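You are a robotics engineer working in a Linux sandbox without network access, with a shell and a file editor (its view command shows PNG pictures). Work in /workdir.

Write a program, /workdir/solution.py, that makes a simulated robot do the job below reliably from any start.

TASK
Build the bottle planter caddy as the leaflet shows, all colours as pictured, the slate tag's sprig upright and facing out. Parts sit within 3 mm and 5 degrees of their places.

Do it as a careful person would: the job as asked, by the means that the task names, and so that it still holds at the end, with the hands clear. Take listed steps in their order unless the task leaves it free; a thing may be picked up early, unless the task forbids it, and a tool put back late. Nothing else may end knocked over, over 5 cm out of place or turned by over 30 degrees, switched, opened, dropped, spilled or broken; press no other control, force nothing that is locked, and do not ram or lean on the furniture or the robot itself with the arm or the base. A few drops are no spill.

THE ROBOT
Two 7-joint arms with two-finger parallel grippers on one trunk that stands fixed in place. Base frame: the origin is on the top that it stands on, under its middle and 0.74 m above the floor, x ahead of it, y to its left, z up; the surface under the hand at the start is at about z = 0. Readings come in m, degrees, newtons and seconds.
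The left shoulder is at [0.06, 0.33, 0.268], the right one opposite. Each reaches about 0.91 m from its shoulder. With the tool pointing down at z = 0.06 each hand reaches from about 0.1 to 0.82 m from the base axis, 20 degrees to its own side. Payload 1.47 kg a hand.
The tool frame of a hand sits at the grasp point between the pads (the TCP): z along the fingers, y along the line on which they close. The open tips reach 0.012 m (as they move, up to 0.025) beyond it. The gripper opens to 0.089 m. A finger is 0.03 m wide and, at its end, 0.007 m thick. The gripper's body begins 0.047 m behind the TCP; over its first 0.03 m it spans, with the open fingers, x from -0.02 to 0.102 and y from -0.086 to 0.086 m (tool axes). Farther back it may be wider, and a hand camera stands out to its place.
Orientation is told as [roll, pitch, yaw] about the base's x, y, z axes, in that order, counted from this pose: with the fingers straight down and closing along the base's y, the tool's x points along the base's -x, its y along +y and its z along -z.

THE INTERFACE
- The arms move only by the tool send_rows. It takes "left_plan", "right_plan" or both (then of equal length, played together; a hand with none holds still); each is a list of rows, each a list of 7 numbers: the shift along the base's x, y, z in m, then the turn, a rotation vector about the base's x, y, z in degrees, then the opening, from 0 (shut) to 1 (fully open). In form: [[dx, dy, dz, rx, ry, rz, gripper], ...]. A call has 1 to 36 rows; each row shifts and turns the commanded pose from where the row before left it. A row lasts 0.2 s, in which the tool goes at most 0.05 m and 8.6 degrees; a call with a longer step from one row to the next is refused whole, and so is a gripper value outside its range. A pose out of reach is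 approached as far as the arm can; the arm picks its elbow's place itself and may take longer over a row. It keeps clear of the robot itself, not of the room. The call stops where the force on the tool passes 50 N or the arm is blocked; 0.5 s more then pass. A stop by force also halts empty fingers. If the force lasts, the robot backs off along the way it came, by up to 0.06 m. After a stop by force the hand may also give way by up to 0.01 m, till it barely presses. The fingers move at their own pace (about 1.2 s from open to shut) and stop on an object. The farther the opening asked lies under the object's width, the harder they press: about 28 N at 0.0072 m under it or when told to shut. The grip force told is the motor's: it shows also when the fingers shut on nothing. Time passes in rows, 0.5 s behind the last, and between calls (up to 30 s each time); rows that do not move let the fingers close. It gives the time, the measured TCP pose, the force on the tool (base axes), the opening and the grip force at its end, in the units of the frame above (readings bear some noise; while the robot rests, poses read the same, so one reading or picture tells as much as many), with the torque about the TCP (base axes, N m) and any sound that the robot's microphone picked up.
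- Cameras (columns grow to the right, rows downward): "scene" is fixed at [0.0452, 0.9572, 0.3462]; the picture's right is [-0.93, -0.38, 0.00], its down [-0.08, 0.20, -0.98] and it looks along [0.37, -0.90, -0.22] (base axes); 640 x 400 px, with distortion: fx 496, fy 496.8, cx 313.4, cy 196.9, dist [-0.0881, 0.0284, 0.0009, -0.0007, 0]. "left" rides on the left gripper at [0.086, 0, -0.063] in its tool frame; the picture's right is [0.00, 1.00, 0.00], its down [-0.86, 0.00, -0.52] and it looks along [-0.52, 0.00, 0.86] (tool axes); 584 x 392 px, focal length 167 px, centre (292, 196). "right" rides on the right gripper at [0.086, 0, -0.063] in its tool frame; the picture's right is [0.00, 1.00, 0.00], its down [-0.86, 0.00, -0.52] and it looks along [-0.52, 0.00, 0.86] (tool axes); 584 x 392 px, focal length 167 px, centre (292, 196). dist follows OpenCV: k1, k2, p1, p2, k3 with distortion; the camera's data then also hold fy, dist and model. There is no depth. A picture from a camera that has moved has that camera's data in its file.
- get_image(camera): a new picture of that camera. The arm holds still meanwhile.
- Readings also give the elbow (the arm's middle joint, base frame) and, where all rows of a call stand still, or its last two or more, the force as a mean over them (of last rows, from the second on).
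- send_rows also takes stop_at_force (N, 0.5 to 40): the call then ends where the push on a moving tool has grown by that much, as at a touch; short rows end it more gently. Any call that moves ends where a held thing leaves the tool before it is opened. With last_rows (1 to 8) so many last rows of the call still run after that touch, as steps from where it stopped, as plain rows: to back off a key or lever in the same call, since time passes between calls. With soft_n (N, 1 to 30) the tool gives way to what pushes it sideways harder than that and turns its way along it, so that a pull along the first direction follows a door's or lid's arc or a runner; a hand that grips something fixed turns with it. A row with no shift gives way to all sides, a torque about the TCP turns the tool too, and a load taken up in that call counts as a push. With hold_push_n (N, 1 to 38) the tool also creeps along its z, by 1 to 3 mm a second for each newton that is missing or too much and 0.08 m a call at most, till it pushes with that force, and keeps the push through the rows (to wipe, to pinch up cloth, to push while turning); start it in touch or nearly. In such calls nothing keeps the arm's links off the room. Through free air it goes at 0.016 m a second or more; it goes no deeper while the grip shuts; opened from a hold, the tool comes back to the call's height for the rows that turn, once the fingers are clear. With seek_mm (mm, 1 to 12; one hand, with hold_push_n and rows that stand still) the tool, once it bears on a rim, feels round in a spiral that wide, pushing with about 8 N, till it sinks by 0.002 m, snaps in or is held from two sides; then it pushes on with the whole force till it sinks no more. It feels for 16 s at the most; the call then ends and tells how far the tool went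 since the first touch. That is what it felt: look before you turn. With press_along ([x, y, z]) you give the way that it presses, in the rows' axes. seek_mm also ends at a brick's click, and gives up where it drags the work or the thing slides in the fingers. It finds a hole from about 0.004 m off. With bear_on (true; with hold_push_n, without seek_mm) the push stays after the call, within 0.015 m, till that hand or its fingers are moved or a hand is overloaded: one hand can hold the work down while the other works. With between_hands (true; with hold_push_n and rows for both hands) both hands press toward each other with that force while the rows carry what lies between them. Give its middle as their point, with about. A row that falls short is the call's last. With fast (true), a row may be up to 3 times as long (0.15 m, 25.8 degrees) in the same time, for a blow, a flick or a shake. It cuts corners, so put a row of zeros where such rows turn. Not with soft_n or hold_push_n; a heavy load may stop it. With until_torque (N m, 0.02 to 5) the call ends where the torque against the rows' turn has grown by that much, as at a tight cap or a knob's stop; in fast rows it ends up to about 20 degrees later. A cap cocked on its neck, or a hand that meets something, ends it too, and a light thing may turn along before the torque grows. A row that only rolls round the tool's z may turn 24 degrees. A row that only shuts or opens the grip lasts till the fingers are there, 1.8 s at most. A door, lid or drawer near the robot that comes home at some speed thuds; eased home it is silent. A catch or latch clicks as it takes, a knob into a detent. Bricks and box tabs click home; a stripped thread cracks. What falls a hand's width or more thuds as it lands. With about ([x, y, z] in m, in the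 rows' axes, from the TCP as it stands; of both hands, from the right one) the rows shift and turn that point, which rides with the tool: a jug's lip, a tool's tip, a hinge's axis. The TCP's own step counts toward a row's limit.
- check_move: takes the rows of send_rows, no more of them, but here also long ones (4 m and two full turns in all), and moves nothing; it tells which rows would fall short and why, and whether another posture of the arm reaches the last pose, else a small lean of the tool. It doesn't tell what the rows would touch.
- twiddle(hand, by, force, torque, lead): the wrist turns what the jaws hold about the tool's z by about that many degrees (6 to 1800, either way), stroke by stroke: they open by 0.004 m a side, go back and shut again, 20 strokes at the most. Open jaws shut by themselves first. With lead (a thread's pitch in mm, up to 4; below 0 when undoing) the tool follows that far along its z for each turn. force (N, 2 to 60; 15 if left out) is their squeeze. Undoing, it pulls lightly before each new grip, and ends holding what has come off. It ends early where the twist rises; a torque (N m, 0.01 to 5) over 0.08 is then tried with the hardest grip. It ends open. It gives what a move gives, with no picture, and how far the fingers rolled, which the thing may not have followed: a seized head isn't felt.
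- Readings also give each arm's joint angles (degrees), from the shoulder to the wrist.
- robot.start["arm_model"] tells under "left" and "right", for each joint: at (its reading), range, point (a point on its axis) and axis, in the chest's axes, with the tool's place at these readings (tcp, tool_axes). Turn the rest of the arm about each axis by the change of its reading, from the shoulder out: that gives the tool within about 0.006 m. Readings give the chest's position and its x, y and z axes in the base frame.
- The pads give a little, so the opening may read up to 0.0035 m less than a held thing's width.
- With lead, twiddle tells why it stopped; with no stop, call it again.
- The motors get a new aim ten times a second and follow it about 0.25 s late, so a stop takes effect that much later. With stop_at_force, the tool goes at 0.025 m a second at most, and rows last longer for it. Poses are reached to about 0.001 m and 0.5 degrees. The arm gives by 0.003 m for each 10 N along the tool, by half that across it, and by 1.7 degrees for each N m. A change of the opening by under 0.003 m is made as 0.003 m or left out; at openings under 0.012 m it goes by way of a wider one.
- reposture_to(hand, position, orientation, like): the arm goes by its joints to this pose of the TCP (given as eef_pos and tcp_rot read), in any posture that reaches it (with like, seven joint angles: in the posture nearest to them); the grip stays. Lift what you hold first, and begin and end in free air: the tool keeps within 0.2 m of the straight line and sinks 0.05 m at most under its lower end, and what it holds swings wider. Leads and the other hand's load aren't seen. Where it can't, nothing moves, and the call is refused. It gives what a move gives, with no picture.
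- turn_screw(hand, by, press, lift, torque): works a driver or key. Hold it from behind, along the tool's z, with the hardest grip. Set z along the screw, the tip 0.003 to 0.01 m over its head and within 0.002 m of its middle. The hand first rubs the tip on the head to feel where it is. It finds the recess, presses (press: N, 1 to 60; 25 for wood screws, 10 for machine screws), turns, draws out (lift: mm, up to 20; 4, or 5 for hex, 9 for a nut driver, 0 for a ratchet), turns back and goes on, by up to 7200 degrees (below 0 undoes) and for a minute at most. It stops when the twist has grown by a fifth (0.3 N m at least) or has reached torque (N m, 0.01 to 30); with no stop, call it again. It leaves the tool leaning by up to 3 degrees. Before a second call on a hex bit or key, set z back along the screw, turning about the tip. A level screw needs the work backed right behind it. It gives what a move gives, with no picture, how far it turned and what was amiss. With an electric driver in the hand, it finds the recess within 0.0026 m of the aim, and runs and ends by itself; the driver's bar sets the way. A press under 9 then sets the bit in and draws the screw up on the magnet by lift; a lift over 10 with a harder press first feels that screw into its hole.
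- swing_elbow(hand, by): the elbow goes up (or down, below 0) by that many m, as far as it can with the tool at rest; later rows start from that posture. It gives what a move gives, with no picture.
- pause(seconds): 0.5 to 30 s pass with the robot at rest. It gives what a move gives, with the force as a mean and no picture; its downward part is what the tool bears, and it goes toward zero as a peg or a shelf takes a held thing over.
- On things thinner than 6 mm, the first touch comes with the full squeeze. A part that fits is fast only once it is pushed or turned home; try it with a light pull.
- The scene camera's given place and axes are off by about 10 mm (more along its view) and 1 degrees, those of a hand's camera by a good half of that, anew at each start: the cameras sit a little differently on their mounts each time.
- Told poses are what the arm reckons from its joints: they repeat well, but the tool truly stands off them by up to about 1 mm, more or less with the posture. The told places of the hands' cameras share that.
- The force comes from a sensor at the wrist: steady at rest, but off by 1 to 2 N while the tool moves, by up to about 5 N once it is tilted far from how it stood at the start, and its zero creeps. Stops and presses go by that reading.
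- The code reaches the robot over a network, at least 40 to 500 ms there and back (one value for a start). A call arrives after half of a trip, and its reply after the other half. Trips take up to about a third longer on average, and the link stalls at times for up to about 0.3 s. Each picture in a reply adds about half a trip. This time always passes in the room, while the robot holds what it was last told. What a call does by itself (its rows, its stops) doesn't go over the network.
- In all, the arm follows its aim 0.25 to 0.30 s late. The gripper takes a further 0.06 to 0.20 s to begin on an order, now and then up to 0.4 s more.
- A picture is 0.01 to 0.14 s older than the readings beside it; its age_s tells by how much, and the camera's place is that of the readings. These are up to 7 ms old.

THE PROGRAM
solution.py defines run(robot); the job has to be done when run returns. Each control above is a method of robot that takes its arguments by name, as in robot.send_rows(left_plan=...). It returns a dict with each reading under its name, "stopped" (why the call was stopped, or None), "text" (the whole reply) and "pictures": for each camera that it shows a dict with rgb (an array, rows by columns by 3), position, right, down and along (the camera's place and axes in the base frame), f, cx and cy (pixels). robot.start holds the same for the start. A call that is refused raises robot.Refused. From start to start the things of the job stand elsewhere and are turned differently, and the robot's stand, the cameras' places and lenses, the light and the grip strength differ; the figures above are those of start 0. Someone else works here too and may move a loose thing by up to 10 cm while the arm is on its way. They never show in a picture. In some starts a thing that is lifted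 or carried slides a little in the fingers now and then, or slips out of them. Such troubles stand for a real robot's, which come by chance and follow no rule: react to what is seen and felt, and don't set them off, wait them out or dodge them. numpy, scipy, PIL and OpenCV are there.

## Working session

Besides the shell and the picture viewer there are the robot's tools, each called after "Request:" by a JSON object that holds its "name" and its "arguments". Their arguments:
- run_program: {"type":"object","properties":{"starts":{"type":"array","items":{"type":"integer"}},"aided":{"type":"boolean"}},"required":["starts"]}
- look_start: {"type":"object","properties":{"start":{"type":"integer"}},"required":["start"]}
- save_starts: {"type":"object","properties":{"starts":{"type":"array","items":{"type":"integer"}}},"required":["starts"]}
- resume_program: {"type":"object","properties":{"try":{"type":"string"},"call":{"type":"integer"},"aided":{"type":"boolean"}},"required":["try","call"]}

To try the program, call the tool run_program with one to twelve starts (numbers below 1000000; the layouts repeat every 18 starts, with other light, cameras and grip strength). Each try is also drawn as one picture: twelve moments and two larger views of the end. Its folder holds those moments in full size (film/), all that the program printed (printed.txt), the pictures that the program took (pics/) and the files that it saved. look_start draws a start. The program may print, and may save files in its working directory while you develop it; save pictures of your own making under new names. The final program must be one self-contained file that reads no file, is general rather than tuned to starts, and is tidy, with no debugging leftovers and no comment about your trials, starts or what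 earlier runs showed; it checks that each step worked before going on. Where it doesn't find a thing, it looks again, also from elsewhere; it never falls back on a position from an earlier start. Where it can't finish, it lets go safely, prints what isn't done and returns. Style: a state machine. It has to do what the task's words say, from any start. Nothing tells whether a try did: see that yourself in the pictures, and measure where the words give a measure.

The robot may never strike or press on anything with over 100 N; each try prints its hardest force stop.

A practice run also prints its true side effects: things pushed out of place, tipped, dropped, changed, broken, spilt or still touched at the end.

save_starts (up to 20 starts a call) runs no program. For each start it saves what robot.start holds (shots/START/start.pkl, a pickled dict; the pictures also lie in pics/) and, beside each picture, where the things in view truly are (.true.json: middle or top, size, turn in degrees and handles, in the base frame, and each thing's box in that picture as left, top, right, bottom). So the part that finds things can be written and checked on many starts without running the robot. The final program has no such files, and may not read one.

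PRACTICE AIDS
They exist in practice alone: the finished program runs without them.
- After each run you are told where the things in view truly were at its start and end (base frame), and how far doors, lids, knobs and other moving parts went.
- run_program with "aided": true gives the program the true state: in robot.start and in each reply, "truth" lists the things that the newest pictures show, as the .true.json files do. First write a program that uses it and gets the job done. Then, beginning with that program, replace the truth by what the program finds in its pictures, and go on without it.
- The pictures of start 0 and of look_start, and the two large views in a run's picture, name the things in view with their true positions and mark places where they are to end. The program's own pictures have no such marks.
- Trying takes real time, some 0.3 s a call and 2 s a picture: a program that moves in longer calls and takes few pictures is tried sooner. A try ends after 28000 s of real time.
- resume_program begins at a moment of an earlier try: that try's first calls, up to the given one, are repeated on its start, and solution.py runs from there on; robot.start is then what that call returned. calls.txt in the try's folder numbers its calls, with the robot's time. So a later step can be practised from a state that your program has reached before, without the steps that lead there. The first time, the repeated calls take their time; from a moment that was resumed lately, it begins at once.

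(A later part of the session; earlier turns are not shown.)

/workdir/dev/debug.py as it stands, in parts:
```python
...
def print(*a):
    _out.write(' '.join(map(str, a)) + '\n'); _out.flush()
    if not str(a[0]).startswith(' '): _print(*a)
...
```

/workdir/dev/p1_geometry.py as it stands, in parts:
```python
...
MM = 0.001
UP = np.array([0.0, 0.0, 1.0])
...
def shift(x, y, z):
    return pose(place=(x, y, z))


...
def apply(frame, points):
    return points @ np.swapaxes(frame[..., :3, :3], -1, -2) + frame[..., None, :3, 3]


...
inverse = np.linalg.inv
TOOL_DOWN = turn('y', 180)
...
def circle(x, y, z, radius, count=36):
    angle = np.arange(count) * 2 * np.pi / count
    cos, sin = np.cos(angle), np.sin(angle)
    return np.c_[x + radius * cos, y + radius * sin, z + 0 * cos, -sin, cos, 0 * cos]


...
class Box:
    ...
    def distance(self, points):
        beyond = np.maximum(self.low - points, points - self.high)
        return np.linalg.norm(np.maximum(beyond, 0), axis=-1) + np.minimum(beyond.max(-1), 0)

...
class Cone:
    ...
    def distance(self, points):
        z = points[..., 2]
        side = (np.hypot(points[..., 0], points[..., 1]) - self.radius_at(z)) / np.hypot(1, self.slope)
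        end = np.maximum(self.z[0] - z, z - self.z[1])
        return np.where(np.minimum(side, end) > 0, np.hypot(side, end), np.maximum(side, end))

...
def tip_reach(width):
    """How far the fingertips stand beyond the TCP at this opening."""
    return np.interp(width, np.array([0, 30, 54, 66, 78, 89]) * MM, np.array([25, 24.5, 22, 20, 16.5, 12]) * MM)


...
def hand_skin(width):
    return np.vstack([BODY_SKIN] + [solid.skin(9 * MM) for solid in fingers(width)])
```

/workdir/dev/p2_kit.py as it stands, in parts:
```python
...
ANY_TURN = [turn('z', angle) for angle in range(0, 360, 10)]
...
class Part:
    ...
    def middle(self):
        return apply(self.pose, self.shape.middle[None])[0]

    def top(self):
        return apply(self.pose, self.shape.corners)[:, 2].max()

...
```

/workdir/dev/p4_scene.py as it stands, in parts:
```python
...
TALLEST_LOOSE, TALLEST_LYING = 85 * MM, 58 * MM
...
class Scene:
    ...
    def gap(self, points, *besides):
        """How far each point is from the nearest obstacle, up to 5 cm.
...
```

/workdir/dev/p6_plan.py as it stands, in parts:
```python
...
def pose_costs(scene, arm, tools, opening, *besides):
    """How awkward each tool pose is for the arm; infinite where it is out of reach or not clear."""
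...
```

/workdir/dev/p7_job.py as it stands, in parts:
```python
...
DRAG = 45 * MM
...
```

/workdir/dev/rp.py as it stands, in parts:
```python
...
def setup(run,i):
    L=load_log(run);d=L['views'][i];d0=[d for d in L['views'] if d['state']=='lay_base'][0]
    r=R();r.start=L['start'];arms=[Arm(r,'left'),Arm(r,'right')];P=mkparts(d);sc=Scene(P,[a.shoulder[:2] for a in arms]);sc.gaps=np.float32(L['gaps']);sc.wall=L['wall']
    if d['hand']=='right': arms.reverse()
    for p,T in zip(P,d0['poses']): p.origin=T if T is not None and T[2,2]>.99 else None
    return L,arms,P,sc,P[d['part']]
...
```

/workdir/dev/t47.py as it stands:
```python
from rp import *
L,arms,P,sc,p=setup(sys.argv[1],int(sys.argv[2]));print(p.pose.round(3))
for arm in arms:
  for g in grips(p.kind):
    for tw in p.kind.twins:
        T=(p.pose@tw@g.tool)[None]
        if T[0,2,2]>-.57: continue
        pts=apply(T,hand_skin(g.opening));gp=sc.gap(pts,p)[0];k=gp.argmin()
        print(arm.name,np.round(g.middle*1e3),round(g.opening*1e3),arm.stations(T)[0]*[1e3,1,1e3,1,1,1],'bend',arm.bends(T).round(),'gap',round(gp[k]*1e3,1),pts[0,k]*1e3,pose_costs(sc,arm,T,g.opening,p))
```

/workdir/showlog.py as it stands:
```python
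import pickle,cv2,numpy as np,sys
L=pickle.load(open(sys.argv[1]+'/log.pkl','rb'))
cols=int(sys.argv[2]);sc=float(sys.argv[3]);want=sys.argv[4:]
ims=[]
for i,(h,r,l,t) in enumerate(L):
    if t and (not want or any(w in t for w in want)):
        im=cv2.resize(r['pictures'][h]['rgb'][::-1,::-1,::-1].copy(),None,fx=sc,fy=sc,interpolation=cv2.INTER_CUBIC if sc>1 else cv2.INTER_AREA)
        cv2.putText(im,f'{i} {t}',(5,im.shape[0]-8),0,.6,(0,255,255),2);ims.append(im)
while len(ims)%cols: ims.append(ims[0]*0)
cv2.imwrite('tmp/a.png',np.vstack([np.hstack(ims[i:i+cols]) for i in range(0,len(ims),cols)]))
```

```bash
cd /workdir/dev; cat > t58.py <<'E'
from rp import *
L,arms,P,sc,part=setup(sys.argv[1],int(sys.argv[2]))
for q in P: print(q.name, None if q.pose is None else np.round(q.middle()*1e3), q.seated)
print('wall',sc.wall)
points = np.maximum(apply(part.pose, part.shape.skin), (-np.inf, -np.inf, 10 * MM))
ways = circle(0, 0, 0, DRAG, 12)[:, :3]
gaps = np.minimum([sc.gap(points + share * ways[:, None], part) for share in (0.25, 0.5, 1)], 0.025)
print(np.round(np.c_[ways[:,:2]*1e3, gaps.min(2).T*1e3, gaps.mean(2).T*1e3],1))
way = shift(*ways[np.argmax(np.sum(gaps.min(2) + gaps.mean(2), axis=0))])
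heights = np.arange(0, part.top() + MM, MM)
spots = np.c_[np.tile(part.middle()[:2], (len(heights), 1)), heights]
spot = spots[part.shape.distance(apply(inverse(part.pose), spots)) < MM][-1]
print(way[:3,3],spot,part.top(),TALLEST_LYING)
for arm in arms:
    tools=shift(*spot + tip_reach(0) * UP) @ ANY_TURN @ TOOL_DOWN
    for poses in (tools, way@tools):
        print(arm.name,np.round(pose_costs(sc,arm,poses,0,part),1))
        print(np.round(sc.gap(apply(poses,hand_skin(0)),part).min(1)*1e3))
E
python3 t58.py 040_start89 165; python3 t47.py 040_start89 165 | head -40; python3 showlog.py 040_start89 3 1 160 161 162 163 164 165
```

```text
base [310. 210.  17.] True
green cup [318. 280.  49.] True
amber cup [318. 210.  49.] True
blue cup [318. 140.  49.] True
green neck [318. 280.  71.] True
amber neck [318. 210.  71.] True
blue neck [318. 140.  71.] True
green succulent [318. 280. 110.] True
purple succulent [318. 210. 110.] True
yellow succulent [318. 140. 110.] True
slate tag [271. 210.  39.] True
left end board [402. 292.   5.] False
right end board [423. -91. 115.] False
handle [449. 193.  19.] False
wall 0.734
[[ 45.    0.   -0.5  -0.4  -0.2  11.4   9.6  10.4]
 [ 39.   22.5  -0.5  -0.4  -0.3  12.   10.4  12. ]
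 [ 22.5  39.   -0.5  -0.5  -0.4  13.1  12.2  12.5]
 [  0.   45.   -0.5  -0.5  -0.4  13.9  14.2  15.7]
 [-22.5  39.   -0.5  -0.5  -8.3  13.9  13.6  13.1]
 [-39.   22.5  -0.5  -5.3 -12.3  13.5  11.8   8.5]
 [-45.    0.   -0.5  -8.3 -12.4  13.   10.5   4.2]
 [-39.  -22.5  -0.5  -5.3 -12.4  13.2  10.7   2.9]
 [-22.5 -39.   -0.5  -0.5  -8.3  13.3  12.5   8.6]
 [ -0.  -45.   -0.5  -0.5  -0.6  13.3  13.   11.8]
 [ 22.5 -39.   -0.5  -0.5  -0.5  12.4  10.7   6.6]
 [ 39.  -22.5  -0.5  -0.4  -0.3  11.6   9.3   8. ]]
[0. 0. 0.] [0.4 0.3 0. ] 0.011554240238388356 0.058
left [inf inf inf inf inf inf inf inf inf inf inf inf inf inf inf inf inf inf inf inf inf inf inf inf inf inf inf inf inf inf inf inf inf inf inf inf]
[-17. -18. -18. -13. -16. -15. -12.  -4.  -3.  -3.  -1.  -3.  -3.  -3.  -4.  -5.  -5.  -5.  -5.  -4.  -4.  -5.  -5.  -5.  -4.  -3.  -3.  -3.  -1.  -3.  -3.  -4.  -4.  -5.  -5. -13.]
left [inf inf inf inf inf inf inf inf inf inf inf inf inf inf inf inf inf inf inf inf inf inf inf inf inf inf inf inf inf inf inf inf inf inf inf inf]
[ -3.  -3. -13. -18. -15. -13.  -1.  -3.  -3.  -3.  -5.  -5.  -3.  -4.  -3.  -3.  -6.  -4.  -3.  -3.  -2.  -1.  -1.  -0.  -1.  -3.  -3.  -3.  -5.  -5.  -3.  -4.  -3.  -3.  -6.  -4.]
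right [inf inf inf inf inf inf inf inf inf inf inf inf inf inf inf inf inf inf inf inf inf inf inf inf inf inf inf inf inf inf inf inf inf inf inf inf]
[-17. -18. -18. -13. -16. -15. -12.  -4.  -3.  -3.  -1.  -3.  -3.  -3.  -4.  -5.  -5.  -5.  -5.  -4.  -4.  -5.  -5.  -5.  -4.  -3.  -3.  -3.  -1.  -3.  -3.  -4.  -4.  -5.  -5. -13.]
right [inf inf inf inf inf inf inf inf inf inf inf inf inf inf inf inf inf inf inf inf inf inf inf inf inf inf inf inf inf inf inf inf inf inf inf inf]
[ -3.  -3. -13. -18. -15. -13.  -1.  -3.  -3.  -3.  -5.  -5.  -3.  -4.  -3.  -3.  -6.  -4.  -3.  -3.  -2.  -1.  -1.  -0.  -1.  -3.  -3.  -3.  -5.  -5.  -3.  -4.  -3.  -3.  -6.  -4.]
[[ 0.  -1.   0.   0.4]
 [ 0.   0.   1.   0.2]
 [-1.  -0.   0.   0. ]
 [ 0.   0.   0.   1. ]]
left [  0.   0. 165.] 60 [344.8   5.5  15.4  82.9 -39.7   4.4] bend [42.] gap -53.3 [365.4 361.7 -10.7] [inf]
left [  0.   0. 165.] 51 [344.8   5.5  15.4  82.9 -39.7   4.4] bend [42.] gap -58.2 [369.9 360.7 -11.6] [inf]
left [  0.   0. 165.] 60 [345.    5.7  13.8  82.6 -49.6   5.9] bend [51.] gap -57.7 [365.3 358.8 -11.5] [inf]
left [  0.   0. 165.] 51 [345.    5.7  13.8  82.6 -49.6   5.9] bend [51.] gap -61.7 [369.8 357.7 -12.3] [inf]
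left [  0.   0. 165.] 60 [345.    5.7  13.8 262.6 -49.6   5.9] bend [51.] gap -164.5 [390.6 484.9 -32.9] [inf]
left [  0.   0. 165.] 51 [345.    5.7  13.8 262.6 -49.6   5.9] bend [51.] gap -164.5 [390.6 484.9 -32.9] [inf]
left [  0.   0. 165.] 60 [344.8   5.5  15.4 262.9 -39.7   4.4] bend [42.] gap -53.3 [365.4 361.7 -10.7] [inf]
left [  0.   0. 165.] 51 [344.8   5.5  15.4 262.9 -39.7   4.4] bend [42.] gap -58.2 [369.9 360.7 -11.6] [inf]
left [-14.   0. 160.] 60 [344.    4.5  30.   83.9 -34.8   3.2] bend [39.] gap -2.0 [360.5 340.4  30.9] [inf]
left [-14.   0. 160.] 51 [344.    4.5  30.   83.9 -34.8   3.2] bend [39.] gap -3.3 [435.9 330.9  20.6] [inf]
left [-14.   0. 160.] 60 [344.1   4.6  29.4  83.8 -39.7   3.9] bend [43.] gap -2.0 [360.5 341.4  31.8] [inf]
left [-14.   0. 160.] 51 [344.1   4.6  29.4  83.8 -39.7   3.9] bend [43.] gap -3.1 [435.9 331.   22.1] [inf]
left [-14.   0. 160.] 60 [344.2   4.8  28.6  83.6 -44.7   4.5] bend [47.] gap -2.0 [360.6 342.6  32.5] [inf]
left [-14.   0. 160.] 51 [344.2   4.8  28.6  83.6 -44.7   4.5] bend [47.] gap -2.8 [435.9 331.3  23.6] [inf]
left [-14.   0. 160.] 60 [344.3   4.9  27.7  83.5 -49.6   5.2] bend [52.] gap -1.8 [360.8 348.6  27.4] [inf]
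left [-14.   0. 160.] 51 [344.3   4.9  27.7  83.5 -49.6   5.2] bend [52.] gap -1.9 [435.9 331.7  25.1] [inf]
left [-14.   0. 160.] 60 [344.4   5.   26.8  83.3 -54.6   5.9] bend [57.] gap -1.6 [360.8 349.4  27.5] [inf]
left [-14.   0. 160.] 51 [344.4   5.   26.8  83.3 -54.6   5.9] bend [57.] gap -0.4 [435.9 332.3  26.6] [inf]
left [-14.   0. 120.] 60 [342.2  -2.2  30.   90.6 -34.9  -0.8] bend [34.] gap -7.5 [432.1 317.   18.5] [inf]
left [-14.   0. 120.] 51 [342.2  -2.2  30.   90.6 -34.9  -0.8] bend [34.] gap -7.3 [433.8 326.4  18.9] [inf]
left [-14.   0. 120.] 60 [342.2  -2.   29.3  90.4 -39.9  -0.8] bend [37.] gap -7.2 [431.6 297.7  18.2] [inf]
left [-14.   0. 120.] 51 [342.2  -2.   29.3  90.4 -39.9  -0.8] bend [37.] gap -6.4 [433.8 326.3  17.4] [inf]
left [-14.   0. 120.] 60 [342.2  -1.9  28.5  90.3 -44.9  -0.7] bend [41.] gap -7.8 [431.6 297.6  19.2] [inf]
left [-14.   0. 120.] 51 [342.2  -1.9  28.5  90.3 -44.9  -0.7] bend [41.] gap -7.3 [435.1 296.6  18.3] [inf]
left [-14.   0. 120.] 60 [342.2  -1.8  27.7  90.1 -49.9  -0.6] bend [46.] gap -7.2 [431.8 307.1  18.3] [inf]
left [-14.   0. 120.] 51 [342.2  -1.8  27.7  90.1 -49.9  -0.6] bend [46.] gap -7.8 [427.  296.8  19.3] [inf]
left [-14.   0. 120.] 60 [342.2  -1.6  26.8  90.  -54.9  -0.5] bend [50.] gap -7.4 [431.8 307.   18.4] [inf]
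left [-14.   0. 120.] 51 [342.2  -1.6  26.8  90.  -54.9  -0.5] bend [50.] gap -8.0 [427.6 321.   18.9] [inf]
left [-7.  0. 50.] 60 [351.9 -14.9  24.7 103.5   0.2  -0.4] bend [22.] gap -5.1 [323.3 232.1  93.1] [inf]
left [-7.  0. 50.] 51 [351.9 -14.9  24.7 103.5   0.2  -0.4] bend [22.] gap -5.4 [437.2 223.4  21.7] [inf]
left [-7.  0. 50.] 60 [351.9 -14.9  24.7 283.5   0.2  -0.4] bend [22.] gap -5.1 [323.3 232.1  93.1] [inf]
left [-7.  0. 50.] 51 [351.9 -14.9  24.7 283.5   0.2  -0.4] bend [22.] gap -5.4 [437.2 223.4  21.7] [inf]
left [ -7.   0. 100.] 60 [343.7  -6.8  24.8  95.3   0.1  -0.4] bend [22.] gap -20.4 [324.8 282.2  59.2] [inf]
left [ -7.   0. 100.] 51 [343.7  -6.8  24.8  95.3   0.1  -0.4] bend [22.] gap -16.1 [329.3 282.   66.4] [inf]
left [ -7.   0. 100.] 60 [343.7  -6.8  24.8 275.3   0.1  -0.4] bend [22.] gap -20.4 [324.8 282.2  59.2] [inf]
left [ -7.   0. 100.] 51 [343.7  -6.8  24.8 275.3   0.1  -0.4] bend [22.] gap -16.1 [329.3 282.   66.4] [inf]Exception ignored on flushing sys.stdout:
BrokenPipeError: [Errno 32] Broken pipe
```

```bash
cd /workdir/dev; cat p1_geometry.py; cat p4_scene.py
```

```text
"""Builds the bottle planter caddy with two arms, guided by the hand cameras.

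The job is a state machine (class Job).  It surveys the table, then takes the leaflet's steps
in order; each part is planned for, looked at, gripped, carried, seated and checked.
Lengths are in metres and angles in degrees.  A pose is a 4 x 4 matrix in the robot's base frame.
"""
import copy
import functools
import itertools
import re

import cv2
import numpy as np
from scipy import ndimage
from scipy.optimize import least_squares
from scipy.spatial.transform import Rotation, Slerp

MM = 0.001
UP = np.array([0.0, 0.0, 1.0])


# ---------------------------------------------------------------------------------- poses

def pose(rotation=np.eye(3), place=(0, 0, 0)):
    result = np.eye(4)
    result[:3, :3], result[:3, 3] = rotation, place
    return result


def stack(rotations, places):
    result = np.tile(np.eye(4), (len(places), 1, 1))
    result[:, :3, :3], result[:, :3, 3] = rotations.as_matrix(), places
    return result


def shift(x, y, z):
    return pose(place=(x, y, z))


def lifted(frame, height):
    return shift(0, 0, height) @ frame


def turn(axes, degrees):
    return pose(Rotation.from_euler(axes, degrees, degrees=True).as_matrix())


def nudge(step):
    """The pose for a shift and a rotation vector (radians)."""
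    return pose(Rotation.from_rotvec(step[3:]).as_matrix(), step[:3])


def difference(start, end):
    """The shift and the rotation vector (radians) from one pose to another, in base axes."""
    return np.r_[end[:3, 3] - start[:3, 3], Rotation.from_matrix(end[:3, :3] @ start[:3, :3].T).as_rotvec()]


def apply(frame, points):
    return points @ np.swapaxes(frame[..., :3, :3], -1, -2) + frame[..., None, :3, 3]


def unit(vectors):
    return vectors / np.maximum(np.linalg.norm(vectors, axis=-1, keepdims=True), 1e-12)


def angle_between(a, b):
    return np.degrees(np.arccos(np.clip(np.sum(unit(a) * unit(b), -1), -1, 1)))


inverse = np.linalg.inv
TOOL_DOWN = turn('y', 180)


# --------------------------------------------------------------------------------- solids

def line(start, end, pitch=4 * MM):
    """Samples of a straight edge: rows of a point and its tangent."""
    start, end = np.asarray(start, float), np.asarray(end, float)
    count = int(np.clip(np.linalg.norm(end - start) / pitch, 2, 30))
    along = (np.arange(count)[:, None] + 1) / (count + 1)
    return np.c_[start + along * (end - start), np.tile(unit(end - start), (count, 1))]


def circle(x, y, z, radius, count=36):
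    angle = np.arange(count) * 2 * np.pi / count
    cos, sin = np.cos(angle), np.sin(angle)
    return np.c_[x + radius * cos, y + radius * sin, z + 0 * cos, -sin, cos, 0 * cos]


def rectangle(x, y, z, length, width):
    corners = [(x + i * length / 2, y + j * width / 2, z) for i, j in ((1, 1), (-1, 1), (-1, -1), (1, -1))]
    return np.vstack([line(corners[i - 1], corners[i]) for i in range(4)])


class Box:
    """A block between two corners, given in millimetres."""

    def __init__(self, corner, opposite):
        self.low, self.high = np.sort([corner, opposite], axis=0) * MM
        self.corners = np.array(list(itertools.product(*zip(self.low, self.high))))

    def distance(self, points):
        beyond = np.maximum(self.low - points, points - self.high)
        return np.linalg.norm(np.maximum(beyond, 0), axis=-1) + np.minimum(beyond.max(-1), 0)

    def skin(self, pitch):
        steps = [np.linspace(a, b, int((b - a) / pitch) + 2) for a, b in zip(self.low, self.high)]
        points = np.array(list(itertools.product(*steps)))
        return points[self.distance(points) > -1e-6]

    def edges(self):
        return np.vstack([line(a, b) for a, b in itertools.combinations(self.corners, 2) if np.sum(a != b) == 1])

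    def limbs(self, eye):
        return np.zeros((0, 6))


class Cone:
    """A cylinder or truncated cone round the z axis, given in millimetres."""

    def __init__(self, bottom, bottom_radius, top, top_radius):
        self.z, self.radius = np.array([bottom, top]) * MM, np.array([bottom_radius, top_radius]) * MM
        self.slope = (top_radius - bottom_radius) / (top - bottom)
        self.corners = np.vstack([circle(0, 0, z, r, 24)[:, :3] for z, r in zip(self.z, self.radius)])

    def radius_at(self, z):
        return self.radius[0] + self.slope * (z - self.z[0])

    def distance(self, points):
        z = points[..., 2]
        side = (np.hypot(points[..., 0], points[..., 1]) - self.radius_at(z)) / np.hypot(1, self.slope)
        end = np.maximum(self.z[0] - z, z - self.z[1])
        return np.where(np.minimum(side, end) > 0, np.hypot(side, end), np.maximum(side, end))

    def skin(self, pitch):
        levels = np.linspace(*self.z, int(np.ptp(self.z) / pitch) + 2)
        return np.vstack([circle(0, 0, z, self.radius_at(z), 12)[:, :3] for z in levels])

    def limbs(self, eye):
        """The two lines along which the side turns away from the eye."""
        ratio = self.radius_at(eye[2]) / max(np.hypot(eye[0], eye[1]), 1e-6)
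        if abs(ratio) > 0.9:
            return np.zeros((0, 6))
        angles = np.arctan2(eye[1], eye[0]) + np.array([-1, 1]) * np.arccos(ratio)
        return np.vstack([line(*[(r * np.cos(a), r * np.sin(a), z) for z, r in zip(self.z, self.radius)])
                          for a in angles])


class Shape:
    """A rigid body: convex solids, and the sharp edges that a camera can see on it."""

    def __init__(self, solids, edges=(np.zeros((0, 6)),), pitch=12 * MM):
        self.solids, self.edges = solids, np.vstack(edges)
        self.corners = np.vstack([solid.corners for solid in solids])
        self.skin = np.vstack([solid.skin(pitch) for solid in solids])
        self.middle = (self.corners.min(0) + self.corners.max(0)) / 2
        self.extent = np.ptp(self.corners, axis=0)
        self.size = np.linalg.norm(self.corners - self.middle, axis=1).max()

    def distance(self, points):
        return np.min([solid.distance(points) for solid in self.solids], axis=0)

    def surface(self, count):
        """Evenly spread points on the surface, and the outward normals there."""
        points = np.vstack([solid.skin(4 * MM) for solid in self.solids])
        points = points[self.distance(points) > -MM]
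        chosen, distances = [0], np.inf
        while len(chosen) < count:
            distances = np.minimum(distances, np.linalg.norm(points - points[chosen[-1]], axis=1))
            chosen.append(distances.argmax())
        steps = 1.5 * MM * np.eye(3)
        return points[chosen], unit(self.distance(points[chosen, None] + steps) - self.distance(points[chosen, None] - steps))

    def outline(self, eye):
        """The edge samples that the body itself does not hide from the eye."""
        samples = np.vstack([self.edges] + [solid.limbs(eye) for solid in self.solids])
        steps = np.array([2, 4, 7, 11, 16, 22, 30, 40, 52])[:, None, None] * MM
        depth = self.distance(samples[:, :3] + steps * unit(eye - samples[:, :3])).min(0)
        return samples[depth > -0.2 * MM]


# ---------------------------------------------------------------------------- the gripper

FULL_OPENING = 89 * MM
HAND_BODY = [Box((-24, -53, -47), (30, 53, -77)), Box((-37, -53, -77), (37, 53, -150)),
             Box((75, -16, -62), (113, 16, -99)), Box((37, -16, -95), (100, 16, -135)),
             Box((-42, -42, -150), (42, 42, -230))]
BODY_SKIN = np.vstack([solid.skin(pitch * MM) for solid, pitch in zip(HAND_BODY, (12, 16, 12, 16, 25))])


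def tip_reach(width):
    """How far the fingertips stand beyond the TCP at this opening."""
    return np.interp(width, np.array([0, 30, 54, 66, 78, 89]) * MM, np.array([25, 24.5, 22, 20, 16.5, 12]) * MM)


def fingers(width):
    """The solids of both fingers with their links, in the tool frame."""
    pad, tip = width / 2 / MM, tip_reach(width) / MM
    pieces = ((15, 0, 8, 0, 12), (15, 0, 12, 12, 40), (16, 0, 20, 40, 50), (16, 0, 29, 50, 62), (9, 8, 46, 56, 90))
    return [Box((-half, side * (pad + inner), tip - low), (half, side * (pad + outer), tip - high))
            for side in (1, -1) for half, inner, outer, low, high in pieces]


@functools.lru_cache(maxsize=None)
def hand_skin(width):
    return np.vstack([BODY_SKIN] + [solid.skin(9 * MM) for solid in fingers(width)])


# ------------------------------------------------------------------------------ the scene

BENCH = (-0.03, -0.55), (0.72, 1.0)
ARM_FOOT_RADIUS = 66 * MM
TALLEST_LOOSE, TALLEST_LYING = 85 * MM, 58 * MM


def area_round(point, reach):
    return Area(*np.clip([point[:2] - reach, point[:2] + reach], np.subtract(BENCH[0], 0.1), np.add(BENCH[1], 0.05)))


class Scene:
    """Everything that the hands must keep clear of: the parts, the robot's trunk and feet, and a map of the rest."""

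    def __init__(self, parts, feet):
        self.parts, self.feet = parts, feet
        self.area = Area((-0.15, -0.75), (0.8, 1.1), 6 * MM)
        self.gaps = np.ones((1, 1, 1), np.float32)
        self.wall = np.inf
        self.trunk = Part('trunk', TRUNK, None)
        self.trunk.pose = np.eye(4)

    def known(self, *besides):
        return [part for part in (*self.parts, self.trunk) if part.pose is not None and part not in besides]

    def ceiling(self):
        """The height of the tallest thing that may stand where it is not expected."""
        adrift = [part.top() for part in self.known() if part.seated and self.parts[0].pose is None]
        fallen = [min(2 * part.shape.size + BASE_TOP, 0.25) for part in self.parts[1:] if part.pose is None and part.last_seen is not None]
        return max([TALLEST_LOOSE, *adrift, *fallen])

    def map_the_rest(self, views):
        self.wall = back_edge(views) - 5 * MM
        heights = height_map(views, self.area, self.known())
        for x, y in self.feet:
            heights[np.hypot(self.area.x - x, self.area.y - y) < 0.11] = 0
        heights = np.maximum(heights, ndimage.maximum_filter(heights * (heights > 0.15), 5))
        heights = np.maximum(heights, 0.25 * ((self.area.y < BENCH[0][1]) | (self.area.y > BENCH[1][1] + 0.08)))  # not surveyed
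        empty = np.arange(0.5, 75) * self.area.cell > heights[..., None]
        outside, inside = (ndimage.distance_transform_edt(cells) for cells in (empty, ~empty))
        self.gaps = np.float32(outside - np.maximum(inside - 1.5, 0)) * self.area.cell

    def gap(self, points, *besides):
        """How far each point is from the nearest obstacle, up to 5 cm.

        The map blurs things, so only their cores count as solid.  The table and the arms' feet are
        known exactly, so a gap to them counts fivefold.
        """
        flat = points.reshape(-1, 3)
        gap = ndimage.map_coordinates(self.gaps, (flat - (*self.area.low, 0)).T / self.area.cell, order=1, mode='nearest')
        gap = np.minimum(np.minimum(gap, 0.05), np.minimum(5 * flat[:, 2], self.wall - flat[:, 0]))
        for x, y in self.feet:
            gap = np.minimum(gap, 5 * np.maximum(np.hypot(flat[:, 0] - x, flat[:, 1] - y) - ARM_FOOT_RADIUS, flat[:, 2] - 0.2))
        for part in self.known(*besides):
            corners = apply(part.pose, part.shape.corners)
            near = np.arange(len(flat))
            for axis in (2, 1, 0):
                values = flat[near, axis]
                near = near[(values > corners[:, axis].min() - 0.05) & (values < corners[:, axis].max() + 0.05)]
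            gap[near] = np.minimum(gap[near], part.shape.distance(apply(inverse(part.pose), flat[near])) - MM)
        return gap.reshape(points.shape[:-1])
```

```bash
cd /workdir/dev; cat p2_kit.py; cat p5_arm.py
```

```text
# -------------------------------------------------------------------------------- the kit
# Each part has its origin in the middle of its foot, with z up as it stands in the caddy.

BASE_TOP, BASE_FLOOR = 34 * MM, 14 * MM
POCKETS = [(x * MM, 8 * MM) for x in (-70, 0, 70)]
MORTISES = [(x * MM, 0.0) for x in (-122, 122)]
TAG_SLOT = (0.0, -39 * MM)
RACK_FLOOR = 12 * MM
NECK_ABOVE_CUP, PLANT_ABOVE_NECK = 17.5 * MM, 48.5 * MM
POT_HEIGHT, BOARD_SHOULDER = 36 * MM, 185 * MM
NECK_PIVOT, LEAF_TIPS, LEAF_LEVER = 66 * MM, 42 * MM, 23 * MM

# A colour: a path in the plane of log(red / green) and log(blue / green), the path's half width,
# and the range of log brightness against the table.
COLOURS = {
    'green glass': ([(-0.6, -0.46), (-1.6, -1.38)], 0.18, (-2.6, 0.6)),
    'amber glass': ([(0.75, -0.55), (0.97, -0.98), (1.35, -0.45), (0.9, -0.42)], 0.17, (-2.0, 1.0)),
    'blue glass': ([(-0.2, 0.62), (-0.5, 1.3), (-0.17, 1.0), (-0.15, 1.65)], 0.18, (-2.4, 1.0)),
    'green plant': ([(-0.3, -0.5), (-0.6, -1.15)], 0.17, (-5.0, -1.6)),
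    'purple plant': ([(0.45, 0.4), (0.9, 0.9)], 0.2, (-5.0, -1.6)),
    'yellow plant': ([(0.33, -0.75), (0.4, -1.35)], 0.16, (-4.2, -0.9)),
    'pot': ([(0.1, -0.1), (0.23, -0.35)], 0.09, (-3.8, -1.6)),
    'light wood': ([(0.23, -0.1), (0.35, -0.38)], 0.09, (-1.3, 0.7)),
    'wood': ([(0.26, -0.17), (0.72, -0.78)], 0.1, (-2.9, 0.5)),
    'walnut': ([(0.1, 0.23), (0.33, -0.04), (0.5, -0.2)], 0.075, (-2.6, -0.1)),
    'slate': ([(-0.04, 0.24), (0.1, -0.1)], 0.12, (-4.5, -1.1)),
}


class Hold:
    """Where the pads may take a part: their middle and the part's width there (mm), the tool's yaw
    and roll, the angles by which it may lean about the line on which the pads close, and a cost."""

    def __init__(self, middle, width, yaw=0, roll=0, leans=range(-50, 51, 10), cost=0.0):
        self.frame = shift(*np.multiply(middle, MM)) @ turn('xz', (roll, yaw))
        self.width, self.leans, self.cost = width * MM, leans, cost


class Kind:
    """What the parts of one kind share.

    rests: the poses in which it usually lies (a tilt and a level), before any turn about the vertical.
    perches: the tilts at which it may be put down on the table, to be taken anew.
    twins: the turns that leave the part looking the same.
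    depth: how far it sinks into its seat.
    funnel: whether that seat is a cone in which it has to centre itself.
    """

    def __init__(self, name, shape, rests, perches, twins, holds, depth=BASE_TOP - BASE_FLOOR, funnel=False):
        self.name, self.shape, self.twins, self.holds = name, shape, np.array(twins), holds
        self.depth, self.funnel = depth, funnel
        self.rests = [self.resting(tilt, level) for tilt, level in rests]
        self.perches = [self.resting(tilt, 0) for tilt in perches]
        self.round = len(twins) > 4

    def resting(self, tilt, level):
        """The pose at which the tilted part stands on a level, with its middle over the origin."""
        frame = turn('xy', tilt) @ shift(*-self.shape.middle)
        return lifted(frame, level - apply(frame, self.shape.corners)[:, 2].min())


def block_shape(boxes, marks=()):
    return Shape(boxes, [box.edges() for box in boxes] + list(marks))


def rim(height):
    return [circle(0, 0, height * MM, 27 * MM), circle(0, 0, height * MM, 24 * MM)]


NO_TURN = [np.eye(4)]
HALF_TURN = [np.eye(4), turn('z', 180)]
ANY_TURN = [turn('z', angle) for angle in range(0, 360, 10)]
STANDING, IN_RACK = ((0, 0), 0), ((0, 0), RACK_FLOOR)
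STEEP = [*range(60, 181, 15), *range(-165, -59, 15)]

BASE = Kind('base',
            Shape([Box((-140, -52, 0), (140, 52, 34))],
                  [rectangle(0, 0, BASE_TOP, 280 * MM, 104 * MM), rectangle(*TAG_SLOT, BASE_TOP, 61.2 * MM, 5.8 * MM)]
                  + [circle(*at, BASE_TOP, 27.75 * MM) for at in POCKETS]
                  + [rectangle(*at, BASE_TOP, 12.6 * MM, 44.6 * MM) for at in MORTISES]),
            [STANDING], [], NO_TURN,
            [Hold((x, 8, 29), 23, yaw, leans=[0]) for x in (-35, 35) for yaw in (-90, 90)])
CUP = Kind('cup',
           Shape([Cone(0, 27, 70, 27)], rim(70) + [circle(0, 0, 0, 27 * MM)]),
           [STANDING, ((0, 90), 0)], [(0, 0), (0, 90)], ANY_TURN,
           [Hold((0, 0, 52), 54), Hold((0, 0, 30), 54, leans=STEEP, cost=2), Hold((0, 0, 35), 70, roll=90, leans=[0], cost=4)])
NECK = Kind('neck',
            Shape([Cone(0, 11, 30, 11), Cone(30, 11, 55, 27), Cone(55, 27, 80, 27)], rim(80) + [circle(0, 0, 0, 11 * MM, 12)]),
            [STANDING, IN_RACK, ((0, 73.8), 0), ((0, 180), 0)], [(0, 0), (0, 73.8), (0, 90)], ANY_TURN,
            [Hold((0, 0, 68), 54), Hold((0, 0, 66), 54, leans=STEEP, cost=2), Hold((0, 0, 12), 22, leans=STEEP, cost=3),
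             Hold((0, 0, 40), 80, roll=90, leans=[0], cost=5)],
            depth=70 * MM - NECK_ABOVE_CUP, funnel=True)
PLANT = Kind('succulent',
             Shape([Cone(0, 19, 36, 20.5), Cone(36, 23, 48, 23), Cone(48, 23, 60, 12)],
                   [circle(0, 0, 0, 19 * MM), circle(0, 0, 46 * MM, 23 * MM)]),
             [STANDING, ((0, 80), 0)], [(0, 0), (0, 80), (0, 90)], ANY_TURN,
             [Hold((0, 0, 48), 50), Hold((0, 0, 16), 40, leans=STEEP, cost=2), Hold((0, 0, 31), 62, roll=90, leans=[0], cost=5)],
             depth=80 * MM - PLANT_ABOVE_NECK, funnel=True)
TAG = Kind('tag',
           block_shape([Box((-30, -2.5, 0), (30, 2.5, 50))]),
           [IN_RACK, STANDING, ((90, 0), 0)], [(0, 0), (0, 90), (0, -90), (90, 0), (-90, 0)], NO_TURN,
           [Hold((0, y, 43), 60, 90, leans=range(-35, 1, 5), cost=-y / 20) for y in (0, -4, -8)]
           + [Hold((0, -16.2 * side, 41), 60, 90 * side, leans=[-45, -40], cost=3) for side in (1, -1)]
           + [Hold((0, -8.5 * side, 25), 60, 90 * side, leans=[-90], cost=3) for side in (1, -1)]
           + [Hold((0, -8.5 * side, 25), 50, roll=90 * side, leans=[0], cost=3) for side in (1, -1)]
           + [Hold((0, 0, 42), 5, yaw, leans=[-20, 0, 20], cost=1) for yaw in (0, 180)]
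           + [Hold((0, 0, 25), 5, yaw, leans=[-135, -45, 45, 135], cost=3) for yaw in (0, 180)])
BOARD = Kind('end board',
             block_shape([Box((-6, -22, 0), (6, 22, 185)), Box((-6, -8, 185), (6, 8, 205))]),
             [IN_RACK, ((0, 90), 0)], [(0, 90)], HALF_TURN,
             [Hold((0, 0, 160), 12, 90), Hold((0, 0, 165), 44, cost=0.5)]
             + [Hold((-14, 0, z), 44, leans=range(-55, -34, 5), cost=cost) for z, cost in ((160, 2), (120, 3))]
             + [Hold((-6.5, 0, z), 44, yaw, leans=[-90 * side], cost=3) for z in (50, 100, 150) for yaw, side in ((0, 1), (180, -1))])
HANDLE = Kind('handle',
              block_shape([Box((-140, -16, 0), (140, 16, 14))], [rectangle(*at, 14 * MM, 12.8 * MM, 16.8 * MM) for at in MORTISES]),
              [IN_RACK, STANDING], [(0, 0), (55, 0), (-55, 0)], HALF_TURN,
              [Hold((x, 0, 14), 32, leans=[0], cost=abs(x + 35) / 30) for x in (-20, -35, -50, -90)]
              + [Hold((x, 0, 9), 34, roll=roll, leans=[0], cost=2) for x in (-20, -35, -50) for roll in (-12, 12)]
              + [Hold((x, -10 * side, 7), 14, roll=90 * side, leans=[0], cost=3) for x in (0, -50) for side in (1, -1)])
TRUNK = Kind('trunk', Shape([Cone(0, 46, 90, 46), Box((-110, -32, 85), (72, 32, 108)), Box((-70, -25, 108), (20, 25, 900))]),
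             [], [], NO_TURN, [])


class Part:
    """One part of the kit, with its seat in the base's frame."""

    def __init__(self, name, kind, colour, seat=None):
        self.name, self.kind, self.colour, self.seat = name, kind, colour, seat
        self.shape = kind.shape
        self.pose = None        # where it is, if that is known
        self.last_seen = None   # where it was when it was lost
        self.origin = None      # where it stood at first
        self.waypoint = None    # where it is to go before it goes to its seat
        self.merit = 0.0        # how well the pictures showed it at first
        self.askew = False      # whether it may lean on something
        self.fallen = False     # whether it may have fallen over, so that its ends may be mistaken
        self.tries, self.reseats, self.seated = 0, 0, False

    def middle(self):
        return apply(self.pose, self.shape.middle[None])[0]

    def top(self):
        return apply(self.pose, self.shape.corners)[:, 2].max()

    def least_merit(self):
        """How well a picture has to show it to be believed.  A part that has given trouble may lie so that it shows badly."""
        return 0.37 * self.merit * 0.94 ** self.tries

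    def lose(self):
        self.last_seen, self.pose, self.waypoint = self.pose, None, None
        self.seated, self.fallen = False, True


def leaflet_parts():
    """The parts in the leaflet's order.  Colours run from left to right as seen from the tag."""
    glasses, plants = ('green', 'amber', 'blue'), ('green', 'purple', 'yellow')
    neck_level = BASE_FLOOR + NECK_ABOVE_CUP
    rows = ((CUP, glasses, 'glass', BASE_FLOOR), (NECK, glasses, 'glass', neck_level),
            (PLANT, plants, 'plant', neck_level + PLANT_ABOVE_NECK))
    parts = [Part('base', BASE, 'light wood')]
    for kind, hues, stuff, level in rows:
        parts += [Part(f'{hue} {kind.name}', kind, f'{hue} {stuff}', shift(*at, level)) for hue, at in zip(hues, POCKETS)]
    parts.append(Part('slate tag', TAG, 'slate', shift(*TAG_SLOT, BASE_FLOOR)))
    parts += [Part(f'{side} end board', BOARD, 'wood', shift(*at, BASE_FLOOR)) for side, at in zip(('left', 'right'), MORTISES)]
    parts.append(Part('handle', HANDLE, 'walnut', shift(0, 0, BASE_FLOOR + BOARD_SHOULDER)))
    return parts


# -------------------------------------------------------------------------------- the arm

class Trouble(Exception):
    """A step did not go as planned."""


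def resample(poses, length, degrees):
    """Evenly spaced poses along a path, without its first pose."""
    poses = np.array(poses)
    rotations = Rotation.from_matrix(poses[:, :3, :3])
    efforts = np.maximum(np.linalg.norm(np.diff(poses[:, :3, 3], axis=0), axis=1) / length,
                         np.degrees((rotations[1:] * rotations[:-1].inv()).magnitude()) / degrees)
    marks = np.r_[0, np.cumsum(efforts + 1e-9)]
    wanted = np.linspace(0, marks[-1], int(np.ceil(marks[-1])) + 1)[1:]
    return stack(Slerp(marks, rotations)(wanted), np.array([np.interp(wanted, marks, axis) for axis in poses[:, :3, 3].T]).T)


class Arm:
    """One arm.  Its stations are polar: radius and azimuth about its foot, height, the tool's
    spin against the azimuth (0 to 360 spans the wrist's range) and two angles of lean."""

    SHORTEST, LONGEST = 0.097, 0.635
    UPPER_ARM, FOREARM, CRANK = 0.298, 0.351, 12.75
    PUSH, GIVE = 5, 0.65 * MM  # newtons, and how far a held part yields to each

    def __init__(self, robot, name):
        self.robot, self.name, self.side = robot, name, 1 if name == 'left' else -1
        self.shoulder = np.add(robot.start['arm_model'][name]['point'][0], robot.start['chest position'])
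        self.camera = Camera()
        self.opening = FULL_OPENING
        self.refused = []
        self.read(robot.start)

    def read(self, reply):
        self.pose = shift(*reply[f'{self.name}_eef_pos']) @ turn('xyz', reply[f'{self.name}_tcp_rot']) @ TOOL_DOWN
        self.width = reply[f'{self.name}_grip_width']
        self.force = np.array(reply[f'{self.name}_ft_force'])
        self.joints = np.array(reply[f'{self.name}_joint angles'])

    # Geometry

    def stations(self, poses, spin_near=180):
        offset = poses[:, :2, 3] - self.shoulder[:2]
        azimuth = np.degrees(np.arctan2(offset[:, 1], offset[:, 0]))
        local = Rotation.from_rotvec(np.outer(-azimuth, UP), degrees=True).as_matrix() @ (poses @ TOOL_DOWN)[:, :3, :3]
        lean = unit(np.cross(UP, local[:, :, 2])) * angle_between(UP, local[:, :, 2])[:, None]
        spun = Rotation.from_rotvec(-lean, degrees=True).as_matrix() @ local
        spin = (np.degrees(np.arctan2(spun[:, 1, 0], spun[:, 0, 0])) - spin_near + 180) % 360 + spin_near - 180
        return np.c_[np.linalg.norm(offset, axis=1), azimuth, poses[:, 2, 3], spin, lean[:, :2]]

    def poses(self, stations):
        radius, azimuth, height, spin, *lean = np.array(stations, float).T
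        swing, tilt, roll = (Rotation.from_rotvec(vectors, degrees=True) for vectors in
                             (np.outer(azimuth, UP), np.c_[lean[0], lean[1], 0 * spin], np.outer(spin, UP)))
        return stack(swing * tilt * roll, swing.apply(np.c_[radius, 0 * radius, height]) + (*self.shoulder[:2], 0)) @ TOOL_DOWN

    @property
    def station(self):
        return self.stations(self.pose[None], 180 + self.side * self.joints[6])[0]

    def wrists(self, poses):
        """Where the wrist's middle lies for these tool poses, with the elbow upright."""
        along = poses[:, :3, 2]
        flange = poses[:, :3, 3] - 0.247 * along
        inward = unit((self.shoulder - poses[:, :3, 3]) * (1, 1, 0))
        return flange + 0.076 * unit(inward - along * np.sum(inward * along, 1, keepdims=True))

    def bends(self, poses):
        """How far the tool points down from the axis of the forearm.  Near zero the wrist flips over."""
        offset = self.wrists(poses) - self.shoulder
        stretch, along = np.linalg.norm(offset, axis=1), poses[:, :3, 2]
        cosine = (stretch ** 2 + self.FOREARM ** 2 - self.UPPER_ARM ** 2) / (2 * stretch * self.FOREARM)
        forearm = np.arccos(np.minimum(cosine, 1)) - np.arcsin(offset[:, 2] / stretch)
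        return np.degrees(np.arctan2(-along[:, 2], np.sum(along * unit(offset * (1, 1, 0)), 1)) - forearm) - self.CRANK

    def within_reach(self, poses):
        """The poses, drawn in toward the shoulder where the arm is too short for them."""
        offset = self.wrists(poses) - self.shoulder
        excess = np.hypot(offset[:, 0], offset[:, 1]) - np.sqrt(np.maximum(self.LONGEST ** 2 - offset[:, 2] ** 2, 0))
        drawn = poses.copy()
        drawn[:, :3, 3] -= np.maximum(excess, 0)[:, None] * unit(offset * (1, 1, 0))
        return drawn

    def dislike(self, poses):
        """A cost, up to 10 for each failure, for poses like those at which the arm has failed."""
        costs = np.zeros(len(poses))
        for refused in self.refused:
            apart = (np.sum((poses[:, :2, 3] - refused[:2, 3]) ** 2, axis=1) / 0.08 ** 2
                     + np.sum((poses[:, :3, :3] - refused[:3, :3]) ** 2, axis=(1, 2)) / 0.3)
            costs += 2 * np.exp(-apart) + 8 * np.exp(-25 * apart)
        return costs

    def sweep(self, start, end):
        """Closely spaced poses between two stations."""
        span = np.abs(np.subtract(end, start))
        count = int(max(span / (0.015, 2.5, 0.015, 6, 4, 4))) + 2
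        return self.within_reach(self.poses(np.linspace(start, end, count)))

    # Motion

    def rows(self, poses):
        steps = [difference(before, after) for before, after in zip([self.pose, *poses], poses)]
        return [[*map(float, np.r_[step[:3], np.degrees(step[3:])]), float(self.opening / FULL_OPENING)] for step in steps]

    def shortfall(self, legs):
        """Asks the robot whether it could follow these legs from where it is.  Returns the pose at which not, if any."""
        poses = np.concatenate([resample(leg, 0.15, 35) for leg in legs])[:36]
        rows = np.array(self.rows(poses))
        allowed = (np.cumsum(np.linalg.norm(rows[:, :3], axis=1)) < 3.9) & (np.cumsum(np.linalg.norm(rows[:, 3:6], axis=1)) < 700)
        text = self.robot.check_move(**{f'{self.name}_plan': rows[allowed].tolist()})['text']
        short = re.search(r'short: rows? (\d+)', text)
        return short and poses[int(short.group(1)) - 1]

    def can_follow(self, legs):
        """Whether the robot could follow these legs.  Remembers where not."""
        short = self.shortfall(legs)
        self.refused += [] if short is None else [short]
        return short is None

    def send(self, path, step, **options):
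        """Follows a path from the present pose.  Returns why the robot stopped, if it did."""
        rows = self.rows(resample([self.pose, *path], step, 7))
        for first in range(0, len(rows), 36):
            reply = self.robot.send_rows(**{f'{self.name}_plan': rows[first:first + 36]}, **options)
            self.read(reply)
            if reply['stopped']:
                return reply['stopped']
        return None

    def move(self, path, step=40 * MM, retreat=False):
        """Follows a path to its end.  With retreat, an arm that gets stuck goes back the way it came."""
        stopped = self.send(path, step)
        if stopped and 'left the tool' in stopped:
            raise Trouble('it has left the fingers')
        miss = difference(self.pose, path[-1])
        if stopped or np.linalg.norm(miss[:3]) > 6 * MM or np.linalg.norm(miss[3:]) > np.radians(3):
            self.refused.append(path[-1])
            if retreat and not stopped:
                self.send(path[np.linalg.norm(path - self.pose, axis=(1, 2)).argmin()::-1], step)
            raise Trouble(f'the {self.name} hand did not arrive ({stopped or "out of reach"})')

    def follow(self, legs, step=40 * MM):
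        for leg in legs:
            self.move(leg, step, retreat=True)
            self.straighten()

    def swing_to(self, station):
        self.follow([self.sweep(self.station, station)])

    def reposture(self, tool, like):
        """Goes by the joints to a pose, in the posture nearest to the given one.  Tells whether the robot agreed."""
        orientation = Rotation.from_matrix((tool @ TOOL_DOWN)[:3, :3]).as_euler('xyz', degrees=True)
        try:
            self.read(self.robot.reposture_to(hand=self.name, position=tool[:3, 3].tolist(),
                                              orientation=orientation.tolist(), like=[*map(float, like)]))
        except self.robot.Refused:
            return False
        return True

    def straighten(self):
        """Brings the elbow back into the arm's upright plane, in steps so small that the tool hardly stirs."""
        for _ in range(8):
            x, y, _ = self.wrists(self.pose[None])[0] - self.shoulder
            like, before = self.joints.copy(), self.joints[2]
            like[[0, 2]] += np.clip(np.array([-self.side * np.degrees(np.arctan2(y, x)), 0]) - like[[0, 2]], -25, 25)
            if abs(before) < 18 or not self.reposture(self.pose, like) or abs(self.joints[2] - before) < 1:
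                break

    def untangle(self):
        """If the arm has got into an odd posture, takes it high over the bench and into a plain one."""
        if abs(self.joints[2]) > 45 or abs(self.joints[4]) > 130 or self.joints[5] < 0:
            self.send([lifted(self.pose, max(0.35 - self.pose[2, 3], MM))], 20 * MM)
            azimuth = self.side * np.clip(self.side * self.station[1], -45, 90)
            self.reposture(self.poses([(0.33, azimuth, 0.42, 180, 0, 0)])[0], (-self.side * azimuth, -20, 0, 100, 0, 100, 0))

    def settle(self, goal, point=np.eye(4), tolerance=0.35 * MM):
        """Corrects the pose, short of any touch, until a point that rides with the tool is where the goal puts it."""
        for _ in range(4):
            miss = difference(self.pose @ point, goal @ point)
            if np.linalg.norm(miss[:2]) < tolerance and abs(miss[2]) < 1.5 * MM and np.linalg.norm(miss[3:]) < np.radians(0.4):
                break
            overshoot = 0.35 * miss[:3] * (np.linalg.norm(miss[:2]) < 1.2 * MM)
            if self.send([shift(*-overshoot) @ goal], 4 * MM, stop_at_force=5):
                break

    def press(self, unloaded):
        """Pushes straight down and gives way to the sides till the tool has come to rest.

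        Then eases off and takes out any strain to the side, which would tilt the load as the fingers open.
        """
        for _ in range(6):
            before = self.pose
            self.read(self.robot.send_rows(**{f'{self.name}_plan': self.rows([self.pose] * 12)},
                                           hold_push_n=self.PUSH, press_along=[0, 0, -1], soft_n=1))
            if np.linalg.norm((self.pose - before)[:3, 3]) < 0.8 * MM:
                break
        rest = self.pose
        self.send([lifted(rest, 0.7 * self.GIVE * self.PUSH)], 4 * MM)
        self.send([shift(*self.GIVE * np.clip(self.force - unloaded, -2.5, 2.5)[:2], 0) @ rest], 4 * MM)

    def open_to(self, opening):
        self.opening = float(np.clip(opening, 0, FULL_OPENING))
        self.send([self.pose], MM)

    def look(self):
        picture = self.robot.get_image(camera=self.name)['pictures'][self.name]
        return View(self.camera, picture, self.pose, self.width)
```

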